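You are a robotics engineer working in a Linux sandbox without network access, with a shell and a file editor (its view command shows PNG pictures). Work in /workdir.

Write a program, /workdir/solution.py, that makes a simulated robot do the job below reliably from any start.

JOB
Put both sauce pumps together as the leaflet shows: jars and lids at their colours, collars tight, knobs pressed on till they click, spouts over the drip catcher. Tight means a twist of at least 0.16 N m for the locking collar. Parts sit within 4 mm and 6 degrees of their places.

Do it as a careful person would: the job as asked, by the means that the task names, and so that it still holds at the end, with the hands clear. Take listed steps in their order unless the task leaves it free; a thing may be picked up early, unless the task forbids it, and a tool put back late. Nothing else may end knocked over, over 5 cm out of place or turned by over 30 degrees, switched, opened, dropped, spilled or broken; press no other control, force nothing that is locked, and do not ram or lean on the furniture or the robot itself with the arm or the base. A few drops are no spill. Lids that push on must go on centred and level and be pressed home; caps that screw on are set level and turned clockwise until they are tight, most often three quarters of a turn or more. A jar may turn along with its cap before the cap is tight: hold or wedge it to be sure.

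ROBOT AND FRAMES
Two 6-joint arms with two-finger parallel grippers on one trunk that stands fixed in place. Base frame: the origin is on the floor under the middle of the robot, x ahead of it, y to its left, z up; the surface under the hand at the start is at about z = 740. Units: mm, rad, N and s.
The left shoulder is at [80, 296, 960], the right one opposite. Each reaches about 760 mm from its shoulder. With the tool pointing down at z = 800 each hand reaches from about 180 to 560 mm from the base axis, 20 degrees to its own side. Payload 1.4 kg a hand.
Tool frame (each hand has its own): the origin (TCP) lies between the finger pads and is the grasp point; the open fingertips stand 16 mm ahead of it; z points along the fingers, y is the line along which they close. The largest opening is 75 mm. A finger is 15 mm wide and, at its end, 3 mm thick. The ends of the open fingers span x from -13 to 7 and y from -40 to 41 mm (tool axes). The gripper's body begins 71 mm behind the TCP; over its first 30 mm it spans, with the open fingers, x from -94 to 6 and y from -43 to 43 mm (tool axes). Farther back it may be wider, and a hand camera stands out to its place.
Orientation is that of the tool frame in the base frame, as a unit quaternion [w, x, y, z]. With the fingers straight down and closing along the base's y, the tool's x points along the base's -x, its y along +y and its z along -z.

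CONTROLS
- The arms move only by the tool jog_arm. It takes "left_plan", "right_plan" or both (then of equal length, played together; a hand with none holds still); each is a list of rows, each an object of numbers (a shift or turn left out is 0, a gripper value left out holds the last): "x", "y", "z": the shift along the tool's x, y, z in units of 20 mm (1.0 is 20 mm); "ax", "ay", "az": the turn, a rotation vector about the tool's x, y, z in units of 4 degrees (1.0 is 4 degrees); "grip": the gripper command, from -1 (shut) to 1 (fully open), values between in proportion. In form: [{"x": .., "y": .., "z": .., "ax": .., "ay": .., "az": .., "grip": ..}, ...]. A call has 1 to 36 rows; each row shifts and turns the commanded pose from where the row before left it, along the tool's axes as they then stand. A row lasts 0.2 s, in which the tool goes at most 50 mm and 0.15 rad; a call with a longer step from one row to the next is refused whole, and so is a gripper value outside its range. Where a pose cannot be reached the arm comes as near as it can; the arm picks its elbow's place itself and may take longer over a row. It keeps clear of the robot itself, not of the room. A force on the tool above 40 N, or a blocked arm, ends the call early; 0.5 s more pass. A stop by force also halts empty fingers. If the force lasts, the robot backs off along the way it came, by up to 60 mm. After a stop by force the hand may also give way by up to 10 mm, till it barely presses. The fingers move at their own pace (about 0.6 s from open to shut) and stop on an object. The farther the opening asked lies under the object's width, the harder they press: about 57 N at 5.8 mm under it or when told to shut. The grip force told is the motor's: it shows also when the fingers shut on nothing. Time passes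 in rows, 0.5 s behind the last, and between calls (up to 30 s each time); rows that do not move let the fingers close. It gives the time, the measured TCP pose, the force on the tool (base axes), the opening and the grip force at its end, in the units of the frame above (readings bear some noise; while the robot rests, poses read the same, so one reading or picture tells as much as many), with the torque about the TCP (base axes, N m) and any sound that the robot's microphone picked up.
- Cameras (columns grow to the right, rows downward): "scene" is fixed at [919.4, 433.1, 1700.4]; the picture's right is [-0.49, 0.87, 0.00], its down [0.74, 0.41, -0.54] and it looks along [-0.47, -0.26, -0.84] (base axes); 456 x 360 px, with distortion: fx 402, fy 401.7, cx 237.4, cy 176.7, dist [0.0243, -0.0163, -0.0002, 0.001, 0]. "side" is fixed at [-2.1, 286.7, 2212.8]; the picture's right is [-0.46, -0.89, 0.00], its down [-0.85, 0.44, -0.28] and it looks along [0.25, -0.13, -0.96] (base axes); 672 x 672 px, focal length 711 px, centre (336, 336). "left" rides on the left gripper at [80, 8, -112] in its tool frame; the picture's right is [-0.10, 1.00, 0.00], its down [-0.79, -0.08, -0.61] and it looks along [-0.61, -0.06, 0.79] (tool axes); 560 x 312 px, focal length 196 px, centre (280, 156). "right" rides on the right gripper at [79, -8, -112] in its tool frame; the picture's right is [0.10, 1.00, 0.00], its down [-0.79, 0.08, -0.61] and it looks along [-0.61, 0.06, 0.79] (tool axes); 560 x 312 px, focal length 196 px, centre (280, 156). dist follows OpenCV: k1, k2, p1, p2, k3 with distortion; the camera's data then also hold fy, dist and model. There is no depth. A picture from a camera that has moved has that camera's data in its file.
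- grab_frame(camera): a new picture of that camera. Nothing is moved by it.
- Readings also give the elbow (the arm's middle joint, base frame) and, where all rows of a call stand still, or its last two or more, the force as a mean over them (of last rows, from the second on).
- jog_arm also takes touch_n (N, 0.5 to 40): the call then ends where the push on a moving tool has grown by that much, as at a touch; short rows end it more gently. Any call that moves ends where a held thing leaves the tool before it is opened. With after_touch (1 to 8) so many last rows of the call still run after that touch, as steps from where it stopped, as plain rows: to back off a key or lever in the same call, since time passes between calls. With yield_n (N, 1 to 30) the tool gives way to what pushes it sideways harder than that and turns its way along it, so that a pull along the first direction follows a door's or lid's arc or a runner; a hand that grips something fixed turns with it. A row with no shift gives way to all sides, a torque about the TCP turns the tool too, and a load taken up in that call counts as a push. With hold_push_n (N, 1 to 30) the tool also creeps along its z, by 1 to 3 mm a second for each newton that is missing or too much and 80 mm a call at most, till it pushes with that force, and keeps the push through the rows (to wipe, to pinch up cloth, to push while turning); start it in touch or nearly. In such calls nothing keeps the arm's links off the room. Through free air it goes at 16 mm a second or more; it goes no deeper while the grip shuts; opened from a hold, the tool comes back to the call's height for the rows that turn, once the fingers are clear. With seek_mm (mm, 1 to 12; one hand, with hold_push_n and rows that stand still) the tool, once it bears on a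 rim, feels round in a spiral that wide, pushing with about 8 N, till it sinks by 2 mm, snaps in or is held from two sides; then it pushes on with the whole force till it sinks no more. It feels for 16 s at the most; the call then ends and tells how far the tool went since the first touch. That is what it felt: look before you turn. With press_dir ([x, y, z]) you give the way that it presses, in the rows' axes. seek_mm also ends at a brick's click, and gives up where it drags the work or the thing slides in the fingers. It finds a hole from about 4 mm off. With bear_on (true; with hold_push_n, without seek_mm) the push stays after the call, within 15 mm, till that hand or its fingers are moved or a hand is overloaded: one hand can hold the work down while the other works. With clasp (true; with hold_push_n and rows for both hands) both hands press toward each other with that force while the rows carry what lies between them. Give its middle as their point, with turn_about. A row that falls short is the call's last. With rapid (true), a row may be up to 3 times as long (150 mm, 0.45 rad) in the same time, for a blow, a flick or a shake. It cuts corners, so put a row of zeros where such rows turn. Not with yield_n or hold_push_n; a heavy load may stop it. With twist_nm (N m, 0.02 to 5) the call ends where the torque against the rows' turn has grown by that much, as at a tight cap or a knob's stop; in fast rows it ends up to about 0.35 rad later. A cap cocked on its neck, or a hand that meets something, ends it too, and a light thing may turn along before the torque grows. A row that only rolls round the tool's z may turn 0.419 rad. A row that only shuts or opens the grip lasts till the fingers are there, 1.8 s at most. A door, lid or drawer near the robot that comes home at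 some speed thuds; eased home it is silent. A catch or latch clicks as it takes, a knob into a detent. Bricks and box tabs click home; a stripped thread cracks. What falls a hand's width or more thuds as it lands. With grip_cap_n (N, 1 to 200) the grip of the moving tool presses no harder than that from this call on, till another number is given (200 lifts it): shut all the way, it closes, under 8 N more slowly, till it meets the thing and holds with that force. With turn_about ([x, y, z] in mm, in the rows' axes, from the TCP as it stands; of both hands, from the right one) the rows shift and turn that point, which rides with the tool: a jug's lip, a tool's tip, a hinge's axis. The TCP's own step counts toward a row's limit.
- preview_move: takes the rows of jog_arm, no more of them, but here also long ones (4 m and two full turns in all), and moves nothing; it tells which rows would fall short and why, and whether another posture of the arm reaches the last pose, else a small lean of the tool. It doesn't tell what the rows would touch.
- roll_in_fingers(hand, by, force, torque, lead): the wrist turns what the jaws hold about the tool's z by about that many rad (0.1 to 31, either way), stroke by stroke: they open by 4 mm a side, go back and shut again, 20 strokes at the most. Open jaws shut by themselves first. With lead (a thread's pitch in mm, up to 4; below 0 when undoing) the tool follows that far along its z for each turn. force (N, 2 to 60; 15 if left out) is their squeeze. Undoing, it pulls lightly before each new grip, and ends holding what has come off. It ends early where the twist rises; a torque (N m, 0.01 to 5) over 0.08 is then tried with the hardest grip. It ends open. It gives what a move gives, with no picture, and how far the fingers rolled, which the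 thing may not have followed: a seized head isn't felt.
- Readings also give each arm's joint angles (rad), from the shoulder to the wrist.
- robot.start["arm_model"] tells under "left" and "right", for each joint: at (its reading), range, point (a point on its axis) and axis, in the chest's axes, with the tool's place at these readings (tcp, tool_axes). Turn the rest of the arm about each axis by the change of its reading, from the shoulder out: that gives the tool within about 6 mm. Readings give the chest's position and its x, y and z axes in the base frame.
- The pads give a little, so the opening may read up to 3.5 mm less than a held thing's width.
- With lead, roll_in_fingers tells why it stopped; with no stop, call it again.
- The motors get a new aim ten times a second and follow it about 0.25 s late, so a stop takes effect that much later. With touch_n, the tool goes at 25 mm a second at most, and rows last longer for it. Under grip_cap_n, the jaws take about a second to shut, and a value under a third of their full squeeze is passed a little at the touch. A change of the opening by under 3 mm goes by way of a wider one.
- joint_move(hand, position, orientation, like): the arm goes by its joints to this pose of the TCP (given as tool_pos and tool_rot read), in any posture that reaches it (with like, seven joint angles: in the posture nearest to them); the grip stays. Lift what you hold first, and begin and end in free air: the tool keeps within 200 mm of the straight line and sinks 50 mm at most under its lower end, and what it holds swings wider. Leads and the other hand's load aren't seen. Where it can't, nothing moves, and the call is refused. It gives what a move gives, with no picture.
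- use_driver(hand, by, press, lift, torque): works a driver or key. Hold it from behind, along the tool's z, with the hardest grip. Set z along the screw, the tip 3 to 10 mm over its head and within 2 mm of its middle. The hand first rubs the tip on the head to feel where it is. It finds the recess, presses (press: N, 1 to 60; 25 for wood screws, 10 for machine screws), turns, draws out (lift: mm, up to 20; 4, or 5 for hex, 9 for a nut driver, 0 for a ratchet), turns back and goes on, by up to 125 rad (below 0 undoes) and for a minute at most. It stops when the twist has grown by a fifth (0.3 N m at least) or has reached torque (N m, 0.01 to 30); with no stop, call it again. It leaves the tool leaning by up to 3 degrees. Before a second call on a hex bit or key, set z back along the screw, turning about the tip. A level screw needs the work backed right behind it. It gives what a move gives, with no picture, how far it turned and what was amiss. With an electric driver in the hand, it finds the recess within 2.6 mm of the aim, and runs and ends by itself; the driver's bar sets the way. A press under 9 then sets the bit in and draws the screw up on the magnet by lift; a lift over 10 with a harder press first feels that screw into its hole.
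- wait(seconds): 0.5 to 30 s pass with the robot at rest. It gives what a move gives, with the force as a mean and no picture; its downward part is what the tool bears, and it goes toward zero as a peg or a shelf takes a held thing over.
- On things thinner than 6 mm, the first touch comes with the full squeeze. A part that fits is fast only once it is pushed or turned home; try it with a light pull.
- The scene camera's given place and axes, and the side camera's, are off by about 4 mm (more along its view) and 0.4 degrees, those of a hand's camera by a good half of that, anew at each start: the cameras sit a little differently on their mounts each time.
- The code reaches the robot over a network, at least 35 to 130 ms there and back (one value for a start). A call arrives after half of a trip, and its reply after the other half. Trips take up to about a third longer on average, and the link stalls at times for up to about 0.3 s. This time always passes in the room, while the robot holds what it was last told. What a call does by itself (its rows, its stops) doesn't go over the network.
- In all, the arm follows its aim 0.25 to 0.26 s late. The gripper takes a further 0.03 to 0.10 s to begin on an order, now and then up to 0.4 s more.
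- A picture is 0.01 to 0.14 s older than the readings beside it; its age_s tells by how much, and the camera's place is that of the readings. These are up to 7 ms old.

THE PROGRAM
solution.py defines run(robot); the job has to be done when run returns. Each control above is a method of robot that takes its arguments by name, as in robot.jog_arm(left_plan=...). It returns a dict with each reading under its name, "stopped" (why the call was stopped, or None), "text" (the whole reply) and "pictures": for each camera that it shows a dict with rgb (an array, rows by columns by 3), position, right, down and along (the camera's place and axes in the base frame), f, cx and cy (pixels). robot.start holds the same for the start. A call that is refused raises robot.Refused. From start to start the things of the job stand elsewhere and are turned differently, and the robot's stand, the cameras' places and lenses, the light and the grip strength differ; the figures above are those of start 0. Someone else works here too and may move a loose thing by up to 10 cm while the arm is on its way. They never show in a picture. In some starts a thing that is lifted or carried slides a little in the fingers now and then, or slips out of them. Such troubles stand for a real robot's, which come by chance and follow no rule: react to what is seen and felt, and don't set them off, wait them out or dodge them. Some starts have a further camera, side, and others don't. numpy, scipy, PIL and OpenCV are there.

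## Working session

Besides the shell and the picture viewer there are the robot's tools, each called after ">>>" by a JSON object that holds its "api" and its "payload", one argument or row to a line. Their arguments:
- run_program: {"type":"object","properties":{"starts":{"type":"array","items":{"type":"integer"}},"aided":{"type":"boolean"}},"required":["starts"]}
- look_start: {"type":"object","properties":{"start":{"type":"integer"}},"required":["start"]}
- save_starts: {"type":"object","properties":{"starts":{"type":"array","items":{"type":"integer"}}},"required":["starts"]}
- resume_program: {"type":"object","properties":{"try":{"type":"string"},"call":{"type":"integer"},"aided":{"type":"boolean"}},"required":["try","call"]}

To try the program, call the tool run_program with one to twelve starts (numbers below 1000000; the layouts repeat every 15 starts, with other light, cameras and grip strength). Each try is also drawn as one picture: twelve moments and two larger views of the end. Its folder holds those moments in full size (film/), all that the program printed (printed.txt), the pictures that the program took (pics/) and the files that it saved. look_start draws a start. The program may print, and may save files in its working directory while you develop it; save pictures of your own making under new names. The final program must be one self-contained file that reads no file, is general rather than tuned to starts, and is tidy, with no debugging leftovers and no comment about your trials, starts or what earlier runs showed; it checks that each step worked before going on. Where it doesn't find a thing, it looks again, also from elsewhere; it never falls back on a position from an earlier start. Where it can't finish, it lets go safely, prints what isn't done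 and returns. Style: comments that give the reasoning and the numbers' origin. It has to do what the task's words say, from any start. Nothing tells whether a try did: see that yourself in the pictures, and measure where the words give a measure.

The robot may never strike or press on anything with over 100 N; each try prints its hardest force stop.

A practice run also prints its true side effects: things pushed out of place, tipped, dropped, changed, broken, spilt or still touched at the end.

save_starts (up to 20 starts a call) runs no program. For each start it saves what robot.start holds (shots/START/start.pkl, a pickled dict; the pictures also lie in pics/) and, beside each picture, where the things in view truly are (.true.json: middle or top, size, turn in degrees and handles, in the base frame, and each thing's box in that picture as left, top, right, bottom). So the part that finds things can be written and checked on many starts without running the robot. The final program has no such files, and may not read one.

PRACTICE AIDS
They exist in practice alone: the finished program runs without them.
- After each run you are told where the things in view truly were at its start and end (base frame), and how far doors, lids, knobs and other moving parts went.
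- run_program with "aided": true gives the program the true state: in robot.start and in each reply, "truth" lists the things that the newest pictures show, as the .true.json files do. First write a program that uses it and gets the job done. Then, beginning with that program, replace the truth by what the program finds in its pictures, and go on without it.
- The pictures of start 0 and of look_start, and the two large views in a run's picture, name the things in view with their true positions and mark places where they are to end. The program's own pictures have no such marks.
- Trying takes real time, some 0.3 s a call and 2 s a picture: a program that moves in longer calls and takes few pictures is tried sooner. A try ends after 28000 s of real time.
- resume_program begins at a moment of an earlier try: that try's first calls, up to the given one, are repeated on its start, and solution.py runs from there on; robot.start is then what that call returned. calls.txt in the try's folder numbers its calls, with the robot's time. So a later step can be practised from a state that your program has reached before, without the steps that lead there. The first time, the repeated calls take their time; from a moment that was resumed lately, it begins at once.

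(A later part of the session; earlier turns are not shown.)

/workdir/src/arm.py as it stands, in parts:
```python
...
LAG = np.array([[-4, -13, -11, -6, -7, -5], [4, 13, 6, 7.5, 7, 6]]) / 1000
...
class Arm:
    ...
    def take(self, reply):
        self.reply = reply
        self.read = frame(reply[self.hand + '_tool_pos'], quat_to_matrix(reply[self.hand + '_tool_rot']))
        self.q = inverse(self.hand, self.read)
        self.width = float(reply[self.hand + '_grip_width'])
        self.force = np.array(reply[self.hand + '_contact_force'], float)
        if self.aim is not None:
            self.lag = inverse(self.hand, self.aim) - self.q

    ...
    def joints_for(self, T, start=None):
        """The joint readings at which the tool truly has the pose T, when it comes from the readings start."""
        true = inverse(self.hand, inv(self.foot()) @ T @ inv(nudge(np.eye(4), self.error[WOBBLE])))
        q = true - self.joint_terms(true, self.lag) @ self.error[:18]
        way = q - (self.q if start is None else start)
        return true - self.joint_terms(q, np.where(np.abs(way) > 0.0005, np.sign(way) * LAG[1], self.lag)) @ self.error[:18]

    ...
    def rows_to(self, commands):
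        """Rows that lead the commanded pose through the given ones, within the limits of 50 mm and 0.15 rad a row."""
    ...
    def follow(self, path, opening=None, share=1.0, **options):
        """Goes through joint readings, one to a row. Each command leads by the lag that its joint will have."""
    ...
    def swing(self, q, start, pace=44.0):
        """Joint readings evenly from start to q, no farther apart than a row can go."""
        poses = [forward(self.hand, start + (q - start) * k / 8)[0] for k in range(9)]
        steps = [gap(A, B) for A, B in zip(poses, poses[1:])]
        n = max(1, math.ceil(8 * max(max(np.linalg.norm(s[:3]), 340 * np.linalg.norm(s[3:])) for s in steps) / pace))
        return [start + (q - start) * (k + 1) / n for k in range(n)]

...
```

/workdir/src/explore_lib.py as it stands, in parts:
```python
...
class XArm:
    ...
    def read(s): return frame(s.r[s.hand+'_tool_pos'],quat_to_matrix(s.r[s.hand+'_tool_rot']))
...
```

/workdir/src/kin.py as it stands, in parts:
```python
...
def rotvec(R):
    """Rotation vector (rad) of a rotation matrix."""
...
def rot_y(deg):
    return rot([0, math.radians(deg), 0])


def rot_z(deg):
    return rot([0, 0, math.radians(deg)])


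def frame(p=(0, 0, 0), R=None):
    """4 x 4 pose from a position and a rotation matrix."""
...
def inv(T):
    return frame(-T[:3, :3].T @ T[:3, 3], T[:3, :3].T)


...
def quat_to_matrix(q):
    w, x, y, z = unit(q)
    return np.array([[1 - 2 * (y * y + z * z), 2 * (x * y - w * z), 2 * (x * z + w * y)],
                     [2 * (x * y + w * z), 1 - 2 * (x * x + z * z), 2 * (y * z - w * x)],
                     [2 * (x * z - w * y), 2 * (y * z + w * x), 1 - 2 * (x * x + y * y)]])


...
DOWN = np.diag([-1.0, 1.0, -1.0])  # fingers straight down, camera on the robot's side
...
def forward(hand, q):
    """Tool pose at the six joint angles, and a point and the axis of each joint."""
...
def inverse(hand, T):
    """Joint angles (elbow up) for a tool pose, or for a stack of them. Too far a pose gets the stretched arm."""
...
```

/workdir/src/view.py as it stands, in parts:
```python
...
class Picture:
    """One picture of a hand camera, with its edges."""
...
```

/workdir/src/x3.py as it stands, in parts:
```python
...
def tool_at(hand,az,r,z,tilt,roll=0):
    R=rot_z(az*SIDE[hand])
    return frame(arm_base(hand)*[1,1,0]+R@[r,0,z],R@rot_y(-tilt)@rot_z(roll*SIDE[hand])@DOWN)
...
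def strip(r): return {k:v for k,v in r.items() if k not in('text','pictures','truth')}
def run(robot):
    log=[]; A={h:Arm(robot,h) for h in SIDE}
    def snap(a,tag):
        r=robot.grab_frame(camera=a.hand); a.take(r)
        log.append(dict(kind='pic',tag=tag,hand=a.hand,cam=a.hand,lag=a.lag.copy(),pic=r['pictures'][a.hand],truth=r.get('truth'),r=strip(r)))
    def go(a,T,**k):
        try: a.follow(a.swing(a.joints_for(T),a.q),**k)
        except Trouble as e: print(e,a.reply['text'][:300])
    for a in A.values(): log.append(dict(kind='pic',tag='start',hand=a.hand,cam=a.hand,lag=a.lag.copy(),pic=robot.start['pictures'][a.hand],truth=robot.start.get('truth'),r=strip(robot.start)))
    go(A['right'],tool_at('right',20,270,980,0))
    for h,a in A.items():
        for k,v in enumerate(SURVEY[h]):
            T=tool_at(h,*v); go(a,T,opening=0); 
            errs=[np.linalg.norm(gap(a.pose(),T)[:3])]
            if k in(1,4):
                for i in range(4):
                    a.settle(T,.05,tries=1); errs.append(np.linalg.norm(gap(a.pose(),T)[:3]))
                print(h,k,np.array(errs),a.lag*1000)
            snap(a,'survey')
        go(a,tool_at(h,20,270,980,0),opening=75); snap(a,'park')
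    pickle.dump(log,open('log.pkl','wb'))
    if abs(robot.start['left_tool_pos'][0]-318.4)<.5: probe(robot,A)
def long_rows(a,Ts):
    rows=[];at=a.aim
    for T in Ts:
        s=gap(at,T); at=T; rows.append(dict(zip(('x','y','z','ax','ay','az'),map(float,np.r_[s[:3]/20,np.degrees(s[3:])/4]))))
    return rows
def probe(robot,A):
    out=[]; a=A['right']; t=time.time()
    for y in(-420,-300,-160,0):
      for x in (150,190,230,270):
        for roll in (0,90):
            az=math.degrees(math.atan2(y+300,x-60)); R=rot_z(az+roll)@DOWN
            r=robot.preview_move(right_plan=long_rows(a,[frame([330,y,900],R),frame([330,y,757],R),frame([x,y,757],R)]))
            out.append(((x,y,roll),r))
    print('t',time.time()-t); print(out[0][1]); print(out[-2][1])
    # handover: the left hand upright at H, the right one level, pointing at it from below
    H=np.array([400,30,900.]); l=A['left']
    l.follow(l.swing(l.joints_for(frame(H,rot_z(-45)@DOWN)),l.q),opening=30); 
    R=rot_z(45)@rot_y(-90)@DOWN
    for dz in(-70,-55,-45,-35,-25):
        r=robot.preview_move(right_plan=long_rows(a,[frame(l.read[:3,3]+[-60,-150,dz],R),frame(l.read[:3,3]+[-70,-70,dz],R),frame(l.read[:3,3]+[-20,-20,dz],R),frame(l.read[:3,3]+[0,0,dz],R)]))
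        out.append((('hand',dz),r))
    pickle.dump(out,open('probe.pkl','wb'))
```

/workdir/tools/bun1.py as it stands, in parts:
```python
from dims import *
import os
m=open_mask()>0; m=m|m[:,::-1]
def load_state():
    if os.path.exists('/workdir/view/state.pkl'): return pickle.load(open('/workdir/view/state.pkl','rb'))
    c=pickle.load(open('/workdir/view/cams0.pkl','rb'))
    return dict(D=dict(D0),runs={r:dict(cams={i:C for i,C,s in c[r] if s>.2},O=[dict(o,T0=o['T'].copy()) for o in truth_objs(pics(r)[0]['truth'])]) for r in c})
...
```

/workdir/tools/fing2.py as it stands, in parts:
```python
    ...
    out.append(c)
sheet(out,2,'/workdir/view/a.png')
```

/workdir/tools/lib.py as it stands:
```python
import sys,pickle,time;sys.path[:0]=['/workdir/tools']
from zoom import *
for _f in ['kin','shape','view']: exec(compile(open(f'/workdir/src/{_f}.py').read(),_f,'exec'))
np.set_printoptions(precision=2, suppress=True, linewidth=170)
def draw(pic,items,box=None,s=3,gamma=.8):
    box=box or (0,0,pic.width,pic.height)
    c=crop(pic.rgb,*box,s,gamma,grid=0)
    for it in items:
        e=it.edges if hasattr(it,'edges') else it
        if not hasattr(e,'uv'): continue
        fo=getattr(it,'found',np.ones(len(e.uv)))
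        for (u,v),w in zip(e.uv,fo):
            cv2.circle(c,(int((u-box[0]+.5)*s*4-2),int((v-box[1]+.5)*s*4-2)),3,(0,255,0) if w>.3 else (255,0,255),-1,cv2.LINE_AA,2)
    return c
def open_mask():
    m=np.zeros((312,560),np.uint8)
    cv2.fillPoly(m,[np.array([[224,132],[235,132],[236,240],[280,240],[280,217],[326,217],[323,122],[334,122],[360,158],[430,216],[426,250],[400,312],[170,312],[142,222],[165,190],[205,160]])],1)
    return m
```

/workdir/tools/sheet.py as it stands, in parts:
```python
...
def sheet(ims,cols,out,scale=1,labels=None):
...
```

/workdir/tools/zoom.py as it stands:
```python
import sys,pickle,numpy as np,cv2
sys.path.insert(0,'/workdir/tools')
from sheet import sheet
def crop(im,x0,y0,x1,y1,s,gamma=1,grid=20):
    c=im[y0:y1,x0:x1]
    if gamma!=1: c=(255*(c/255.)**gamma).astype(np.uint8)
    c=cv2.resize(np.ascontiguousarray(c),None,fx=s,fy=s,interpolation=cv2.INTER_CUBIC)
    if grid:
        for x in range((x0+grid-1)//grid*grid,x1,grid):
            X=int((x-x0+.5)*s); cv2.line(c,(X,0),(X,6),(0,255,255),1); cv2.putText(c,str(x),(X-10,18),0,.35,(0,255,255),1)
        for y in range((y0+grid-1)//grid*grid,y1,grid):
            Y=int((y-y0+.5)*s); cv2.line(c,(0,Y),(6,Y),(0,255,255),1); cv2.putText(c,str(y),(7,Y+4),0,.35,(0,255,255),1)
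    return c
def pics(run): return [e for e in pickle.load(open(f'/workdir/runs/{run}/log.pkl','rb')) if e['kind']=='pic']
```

```bash
cd /workdir; sed -i 's/r=robot.grab_frame(camera=a.hand); a.take(r)/r=robot.grab_frame(camera=a.hand)/; s/truth=r.get(.truth.),r=strip(r)))/truth=r.get("truth"),r=strip(a.reply)))/' src/x3.py; cat src/kin.py src/arm.py src/x3.py > solution.py
```

```text
(no output)
```

>>> {"api": "run_program", "payload": {
  "starts": [0],
  "aided": true
}}

```text
start 0: the program ran to its end; ended at 55 s after 89 calls; force stops 0; side effects: none; picture: runs/006_start0/film.png
truly, at the start (base frame, mm): pump stand middle [486.0, 165.0, 766.0], turned -90.0 degrees; drip catcher middle [278.0, 525.0, 756.0], turned 87.0 degrees; red sauce jar middle [419.0, 478.0, 790.0], turned -86.0 degrees; pump body middle [596.0, 551.0, 799.0], turned -44.0 degrees; red jar lid middle [370.0, 349.0, 764.0], turned -86.0 degrees; valve ball middle [479.0, -95.0, 755.0], turned 65.0 degrees; pump spring middle [364.0, 69.0, 750.0], turned -178.0 degrees; pump plunger middle [550.0, -5.0, 792.0], turned -90.0 degrees; pump spout middle [468.0, -153.0, 756.0], turned -76.0 degrees; yellow sauce jar middle [413.0, 569.0, 790.0], turned -86.0 degrees; pump body middle [542.0, 435.0, 800.0], turned 87.0 degrees; yellow jar lid middle [513.0, 359.0, 764.0], turned -86.0 degrees; valve ball middle [331.0, 99.0, 747.0], turned -24.0 degrees; pump spring middle [661.0, -107.0, 762.0], turned -80.0 degrees; pump plunger middle [550.0, -75.0, 792.0], turned -90.0 degrees; pump spout middle [588.0, -263.0, 748.0], turned 105.0 degrees
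truly, at the end (base frame, mm): pump stand middle [486.0, 165.0, 766.0], turned -90.0 degrees; drip catcher middle [278.0, 525.0, 756.0], turned 87.0 degrees; red sauce jar middle [419.0, 478.0, 790.0], turned -86.0 degrees; pump body middle [596.0, 551.0, 799.0], turned -44.0 degrees; red jar lid middle [370.0, 349.0, 764.0], turned -86.0 degrees; valve ball middle [479.0, -95.0, 755.0], turned 65.0 degrees; pump spring middle [364.0, 69.0, 750.0], turned -178.0 degrees; pump plunger middle [550.0, -5.0, 792.0], turned -90.0 degrees; pump spout middle [468.0, -153.0, 756.0], turned -76.0 degrees; yellow sauce jar middle [413.0, 569.0, 790.0], turned -86.0 degrees; pump body middle [542.0, 435.0, 800.0], turned 87.0 degrees; yellow jar lid middle [513.0, 359.0, 764.0], turned -86.0 degrees; valve ball middle [331.0, 99.0, 747.0], turned -24.0 degrees; pump spring middle [661.0, -107.0, 762.0], turned -80.0 degrees; pump plunger middle [550.0, -75.0, 792.0], turned -90.0 degrees; pump spout middle [588.0, -263.0, 748.0], turned 105.0 degrees
88.0, -263.0, 748.0], 'size': [18.0, 80.0, 68.0], 'yaw': 105.0, 'tilt': 95, 'foot_top_z': [736.0, 761.0]}], 'pictures': {}}
{'stopped': None, 'text': 'every row is in reach', 'every row is in reach': '', 'truth': [{'name': 'pump stand', 'centre': [486.0, 165.0, 766.0], 'size': [190.0, 187.0, 52.0], 'yaw': -90.0, 'tilt': 0, 'foot_top_z': [740.0, 792.0]}, {'name': 'drip catcher', 'centre': [278.0, 525.0, 756.0], 'size': [160.0, 50.0, 18.0], 'yaw': 87.0, 'tilt': 12, 'foot_top_z': [740.0, 772.0]}, {'name': 'red sauce jar', 'centre': [419.0, 478.0, 790.0], 'size': [54.0, 104.0, 85.0], 'yaw': -86.0, 'tilt': 0, 'foot_top_z': [748.0, 833.0]}, {'name': 'pump body', 'centre': [596.0, 551.0, 799.0], 'size': [46.0, 96.0, 104.0], 'yaw': -44.0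, 'tilt': 8, 'foot_top_z': [740.0, 857.0]}, {'name': 'red jar lid', 'centre': [370.0, 349.0, 764.0], 'size': [56.0, 106.0, 9.0], 'yaw': -86.0, 'tilt': 0, 'foot_top_z': [760.0, 769.0]}, {'name': 'valve ball', 'centre': [479.0, -95.0, 755.0], 'size': [14.0, 14.0, 14.0], 'yaw': 65.0, 'tilt': 0, 'foot_top_z': [748.0, 762.0]}, {'name': 'pump spring', 'centre': [364.0, 69.0, 750.0], 'size': [21.0, 21.0, 45.0], 'yaw': -178.0, 'tilt': 90, 'foot_top_z': [737.0, 763.0]}, {'name': 'pump plunger', 'centre': [550.0, -5.0, 792.0], 'size': [21.0, 21.0, 89.0], 'yaw': -90.0, 'tilt': 0, 'foot_top_z': [748.0, 837.0]}, {'name': 'pump spout', 'centre': [468.0, -153.0, 756.0], 'size': [18.0, 80.0, 68.0], 'yaw': -76.0, 'tilt': 95, 'foot_top_z': [744.0, 769.0]}, {'name': 'yellow sauce jar', 'centre': [413.0, 569.0, 790.0], 'size': [54.0, 104.0, 85.0], 'yaw': -86.0, 'tilt': 0, 'foot_top_z': [748.0, 833.0]}, {'name': 'pump body', 'centre': [542.0, 435.0, 800.0], 'size': [46.0, 96.0, 104.0], 'yaw': 87.0, 'tilt': 0, 'foot_top_z': [748.0, 852.0]}, {'name': 'yellow jar lid', 'centre': [513.0, 359.0, 764.0], 'size': [56.0, 106.0, 9.0], 'yaw': -86.0, 'tilt': 0, 'foot_top_z': [760.0, 769.0]}, {'name': 'valve ball', 'centre': [331.0, 99.0, 747.0], 'size': [14.0, 14.0, 14.0], 'yaw': -24.0, 'tilt': 0, 'foot_top_z': [740.0, 754.0]}, {'name': 'pump spring', 'centre': [661.0, -107.0, 762.0], 'size': [21.0, 21.0, 45.0], 'yaw': -80.0, 'tilt': 0, 'foot_top_z': [740.0, 785.0]}, {'name': 'pump plunger', 'centre': [550.0, -75.0, 792.0], 'size': [21.0, 21.0, 89.0], 'yaw': -90.0, 'tilt': 0, 'foot_top_z': [748.0, 837.0]}, {'name': 'pump spout', 'centre': [588.0, -263.0, 748.0], 'size': [18.0, 80.0, 68.0], 'yaw': 105.0, 'tilt': 95, 'foot_top_z': [736.0, 761.0]}], 'pictures': {}}
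```

```bash
cd /workdir; cut -c1-200 runs/006_start0/printed.txt | head -8; cd tools; python3 - <<'E'
from lib import *
for k,r in pickle.load(open('../runs/006_start0/probe.pkl','rb')): print(k,r['text'][:330].replace('\n',' | '))
L=pics('006_start0')
np.set_printoptions(precision=4)
print(L[3]['pic']['right'])
np.set_printoptions(precision=2)
for e in L[2:9]:
    h=e['hand'];X=inv(frame(e['r'][h+'_tool_pos'],quat_to_matrix(e['r'][h+'_tool_rot'])))@Picture(e['pic']).read; print(X[:3,3],np.degrees(rotvec(X[:3,:3])))
sheet([e['pic']['rgb'] for e in L[2:]],4,'/workdir/view/a.png',.9,list(range(2,len(L))))
E
```

```text
left 1 [1.47 1.47 0.82 0.6  1.3 ] [-4.96 -9.12 -8.    0.49 -7.83 -4.39]
left 4 [0.94 1.14 0.99 0.78 1.39] [ -3.98 -15.26   7.71  -4.    -6.83  -4.35]
right 1 [0.59 2.8  3.79 1.92 1.61] [  2.39 -12.95   1.16   0.27   1.46  -5.61]
right 4 [0.77 1.81 0.94 0.78 1.29] [  4.25 -11.53  -6.94   2.08   4.59   3.4 ]
t 6.392267465591431
{'stopped': None, 'text': "right hand would fall short: row 3 (row 3: the arm would meet the robot's body; short by 42.0 mm and 0.0 rad; no clear posture reaches the last pose from here; it does with 
{'stopped': None, 'text': 'every row is in reach', 'every row is in reach': '', 'truth': [{'name': 'pump stand', 'centre': [486.0, 165.0, 766.0], 'size': [190.0, 187.0, 52.0], 'yaw': -90.0, 'tilt': 0,
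(150, -420, 0) right hand would fall short: row 3 (row 3: the arm would meet the robot's body; short by 42.0 mm and 0.0 rad; no clear posture reaches the last pose from here; it does with the tool turned by [0.07, 0.524, 0.0] rad about the base axes)
(150, -420, 90) right hand would fall short: row 3 (row 3: the arm would meet the robot's body; short by 58.0 mm and 0.0 rad; no clear posture reaches the last pose from here)
(190, -420, 0) every row is in reach
(190, -420, 90) right hand would fall short: row 3 (row 3: the arm would meet the robot's body; short by 25.0 mm and 0.0 rad; no clear posture reaches the last pose from here; it does with the tool turned by [-0.017, 0.524, 0.0] rad about the base axes)
(230, -420, 0) every row is in reach
(230, -420, 90) every row is in reach
(270, -420, 0) every row is in reach
(270, -420, 90) every row is in reach
(150, -300, 0) right hand would fall short: row 3 (row 3: the arm would meet the robot's body; short by 56.0 mm and 0.0 rad; no clear posture reaches the last pose from here; it does with the tool turned by [0.0, 0.524, 0.0] rad about the base axes)
(150, -300, 90) right hand would fall short: row 3 (row 3: the arm would meet the robot's body; short by 77.0 mm and 0.0 rad; no clear posture reaches the last pose from here)
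(190, -300, 0) right hand would fall short: row 3 (row 3: the arm would meet the robot's body; short by 16.0 mm and 0.0 rad; no clear posture reaches the last pose from here; it does with the tool turned by [-0.192, 0.192, 0.0] rad about the base axes)
(190, -300, 90) right hand would fall short: row 3 (row 3: the arm would meet the robot's body; short by 36.0 mm and 0.0 rad; no clear posture reaches the last pose from here)
(230, -300, 0) every row is in reach
(230, -300, 90) every row is in reach
(270, -300, 0) every row is in reach
(270, -300, 90) every row is in reach
(150, -160, 0) right hand would fall short: row 3 (row 3: the arm would meet the robot's body; short by 70.0 mm and 0.0 rad; no clear posture reaches the last pose from here)
(150, -160, 90) right hand would fall short: row 3 (row 3: the arm would meet the robot's body; short by 127.0 mm and 0.0 rad; no clear posture reaches the last pose from here)
(190, -160, 0) right hand would fall short: row 3 (row 3: the arm would meet the robot's body; short by 25.0 mm and 0.0 rad; no clear posture reaches the last pose from here; it does with the tool turned by [-0.017, 0.524, 0.0] rad about the base axes)
(190, -160, 90) right hand would fall short: row 3 (row 3: the arm would meet the robot's body; short by 85.0 mm and 0.0 rad; no clear posture reaches the last pose from here)
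(230, -160, 0) every row is in reach
(230, -160, 90) right hand would fall short: row 3 (row 3: the arm would meet the robot's body; short by 42.0 mm and 0.0 rad; no clear posture reaches the last pose from here; it does with the tool turned by [0.052, 0.524, 0.0] rad about the base axes)
(270, -160, 0) every row is in reach
(270, -160, 90) every row is in reach
(150, 0, 0) right hand would fall short: row 3 (row 3: the arm would meet the robot's body; short by 76.0 mm and 0.0 rad; no clear posture reaches the last pose from here)
(150, 0, 90) right hand would fall short: row 1, 2, 3 (row 1: joint 6 at its end (1 is at the shoulder); short by 210.0 mm and 1.606 rad; no clear posture reaches the last pose from here)
(190, 0, 0) right hand would fall short: row 3 (row 3: the arm would meet the robot's body; short by 33.0 mm and 0.0 rad; no clear posture reaches the last pose from here)
(190, 0, 90) right hand would fall short: row 3 (row 3: the arm would meet the robot's body; short by 85.0 mm and 0.0 rad; no clear posture reaches the last pose from here)
(230, 0, 0) every row is in reach
(230, 0, 90) right hand would fall short: row 3 (row 3: the arm would meet the robot's body; short by 46.0 mm and 0.0 rad; no clear posture reaches the last pose from here)
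(270, 0, 0) every row is in reach
(270, 0, 90) right hand would fall short: row 3 (row 3: the arm would meet the robot's body; short by 6.0 mm and 0.0 rad; no clear posture reaches the last pose from here; it does with the tool turned by [-0.209, 0.157, 0.0] rad about the base axes)
('hand', -70) right hand would fall short: row 1, 2, 3, 4 (row 1: joint 3 at its end (1 is at the shoulder); short by 71.0 mm and 0.419 rad; no clear posture reaches the last pose from here; it does with the tool turned by [-0.14, 0.122, -0.192] rad about the base axes)
('hand', -55) right hand would fall short: row 1, 2, 3, 4 (row 1: joint 3 at its end (1 is at the shoulder); short by 61.0 mm and 0.384 rad; no clear posture reaches the last pose from here; it does with the tool turned by [-0.14, 0.122, -0.192] rad about the base axes)
('hand', -45) right hand would fall short: row 1, 2, 3, 4 (row 1: joint 3 at its end (1 is at the shoulder); short by 58.0 mm and 0.367 rad; no clear posture reaches the last pose from here; it does with the tool turned by [-0.14, 0.122, -0.192] rad about the base axes)
('hand', -35) right hand would fall short: row 1, 2, 3, 4 (row 1: joint 3 at its end (1 is at the shoulder); short by 52.0 mm and 0.332 rad; no clear posture reaches the last pose from here; it does with the tool turned by [-0.14, 0.122, -0.192] rad about the base axes)
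('hand', -25) right hand would fall short: row 1, 2, 3, 4 (row 1: joint 3 at its end (1 is at the shoulder); short by 44.0 mm and 0.297 rad; no clear posture reaches the last pose from here; it does with the tool turned by [-0.14, 0.122, -0.192] rad about the base axes)
[ 0.3547  0.9348 -0.0176]
[  78.55    8.07 -112.62] [-28.54 -31.41  91.72]
[  78.12    8.22 -112.24] [-28.54 -31.47  91.68]
[  78.18    8.24 -111.76] [-28.52 -31.41  91.67]
[  78.33    6.98 -112.09] [-28.45 -31.32  91.59]
[  78.87    7.12 -112.56] [-28.51 -31.48  91.6 ]
[  78.12    7.18 -112.51] [-28.49 -31.4   91.79]
[  79.16    9.24 -112.63] [-28.57 -31.39  91.88]
```

View /workdir/view/a.png

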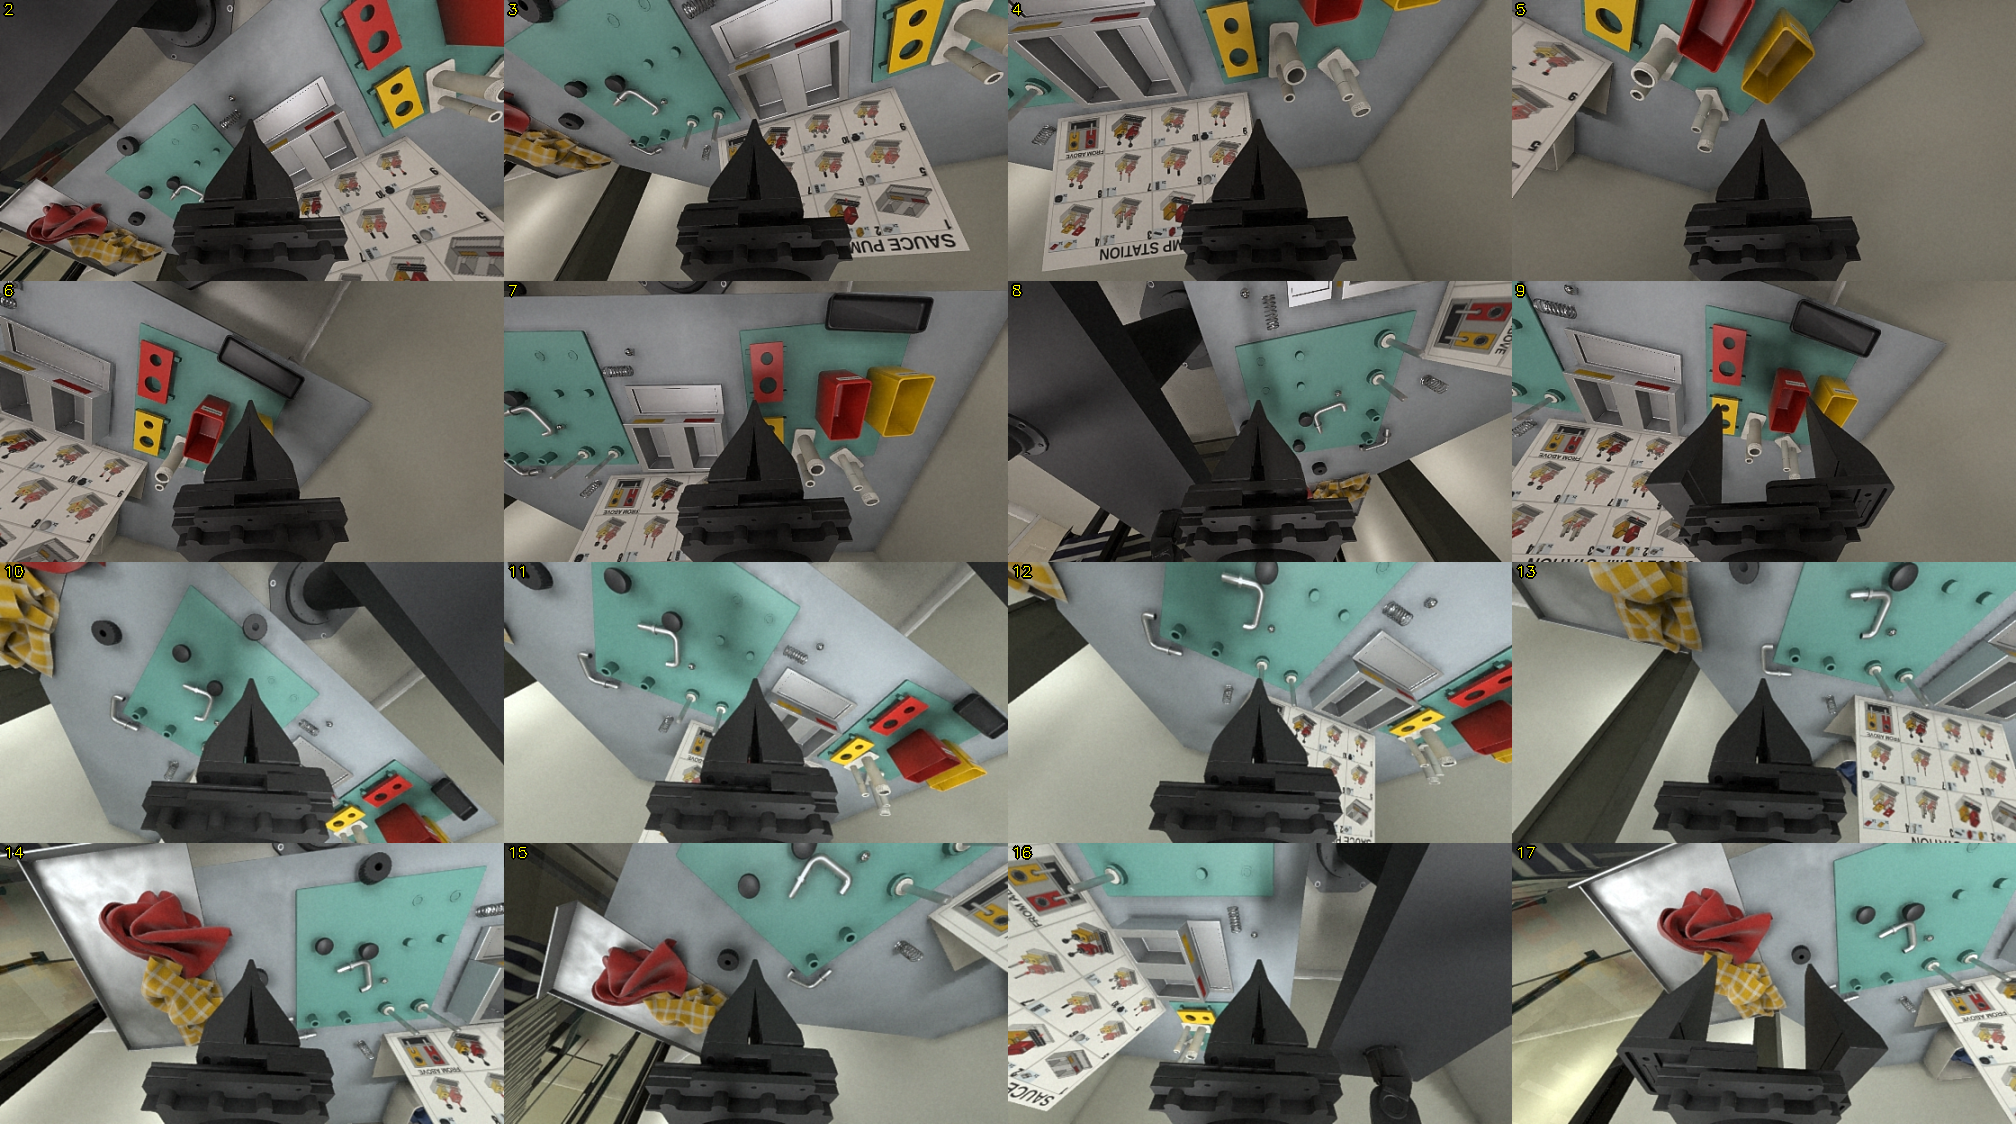

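```bash
cd /workdir; python3 - <<'E'
s=open('src/x3.py').read()
a=s.index("            errs=["); b=s.index("            snap(a,'survey')")
s=s[:a]+s[b:]
s=s.replace("    if abs(robot.start['left_tool_pos'][0]-318.4)<.5: probe(robot,A)\n","    import os\n    n=int(os.getcwd().split('start')[-1])\n    if n in(1,2,3): steps(robot,A['left'],n)\n    if n==4: probe(robot,A)\n")
a=s.index("def probe")
s=s[:a]+'''def steps(robot,a,n):
    out=[]; rnd=np.random.default_rng(n)
    a.follow(a.swing(a.joints_for(tool_at('left',-25,340,930,0,20)),a.q))
    c=inverse('left',a.aim); way=np.ones(6)
    def send(c):
        rows=a.rows_to([forward('left',c)[0]]); t=a.reply['time_s']; a.run(rows); out.append((a.reply['time_s'],c.copy(),a.q.copy(),strip(a.reply),1))
    for k in range(40):
        if k%5==0: way=rnd.choice([-1,1],6); c=c+way*(LAG[1]-LAG[0])*rnd.uniform(.5,1.3,6)
        elif k%5==4 and k%2: c=c+way*.03
        else: c=c+way*rnd.uniform(0,.004,6)
        send(c)
        for w in ([.5,.5,2] if k%5 in(0,3) else [.5]):
            a.take(robot.wait(seconds=w)); out.append((a.reply['time_s'],c.copy(),a.q.copy(),strip(a.reply),0))
    pickle.dump(out,open('steps.pkl','wb'))
def probe(robot,A):
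    out=[]; a=A['right']
    H=np.array([440,80,900.]); l=A['left']
    l.follow(l.swing(l.joints_for(frame(H,rot_z(-45)@DOWN)),l.q),opening=30); 
    for tilt in (90,70):
      R=rot_z(45)@rot_y(-tilt)@DOWN
      for dz in(-70,-55,-45,-35,-25):
        r=robot.preview_move(right_plan=long_rows(a,[frame(l.read[:3,3]+[40,-190,dz],R),frame(l.read[:3,3]+[-40,-40,dz],R),frame(l.read[:3,3]+[-20,-20,dz],R),frame(l.read[:3,3]+[0,0,dz],R)]))
        out.append((('hand',tilt,dz),r))
    pickle.dump(out,open('probe.pkl','wb'))
'''
open('src/x3.py','w').write(s)
E
cat src/kin.py src/arm.py src/x3.py > solution.py
```

```text
(no output)
```

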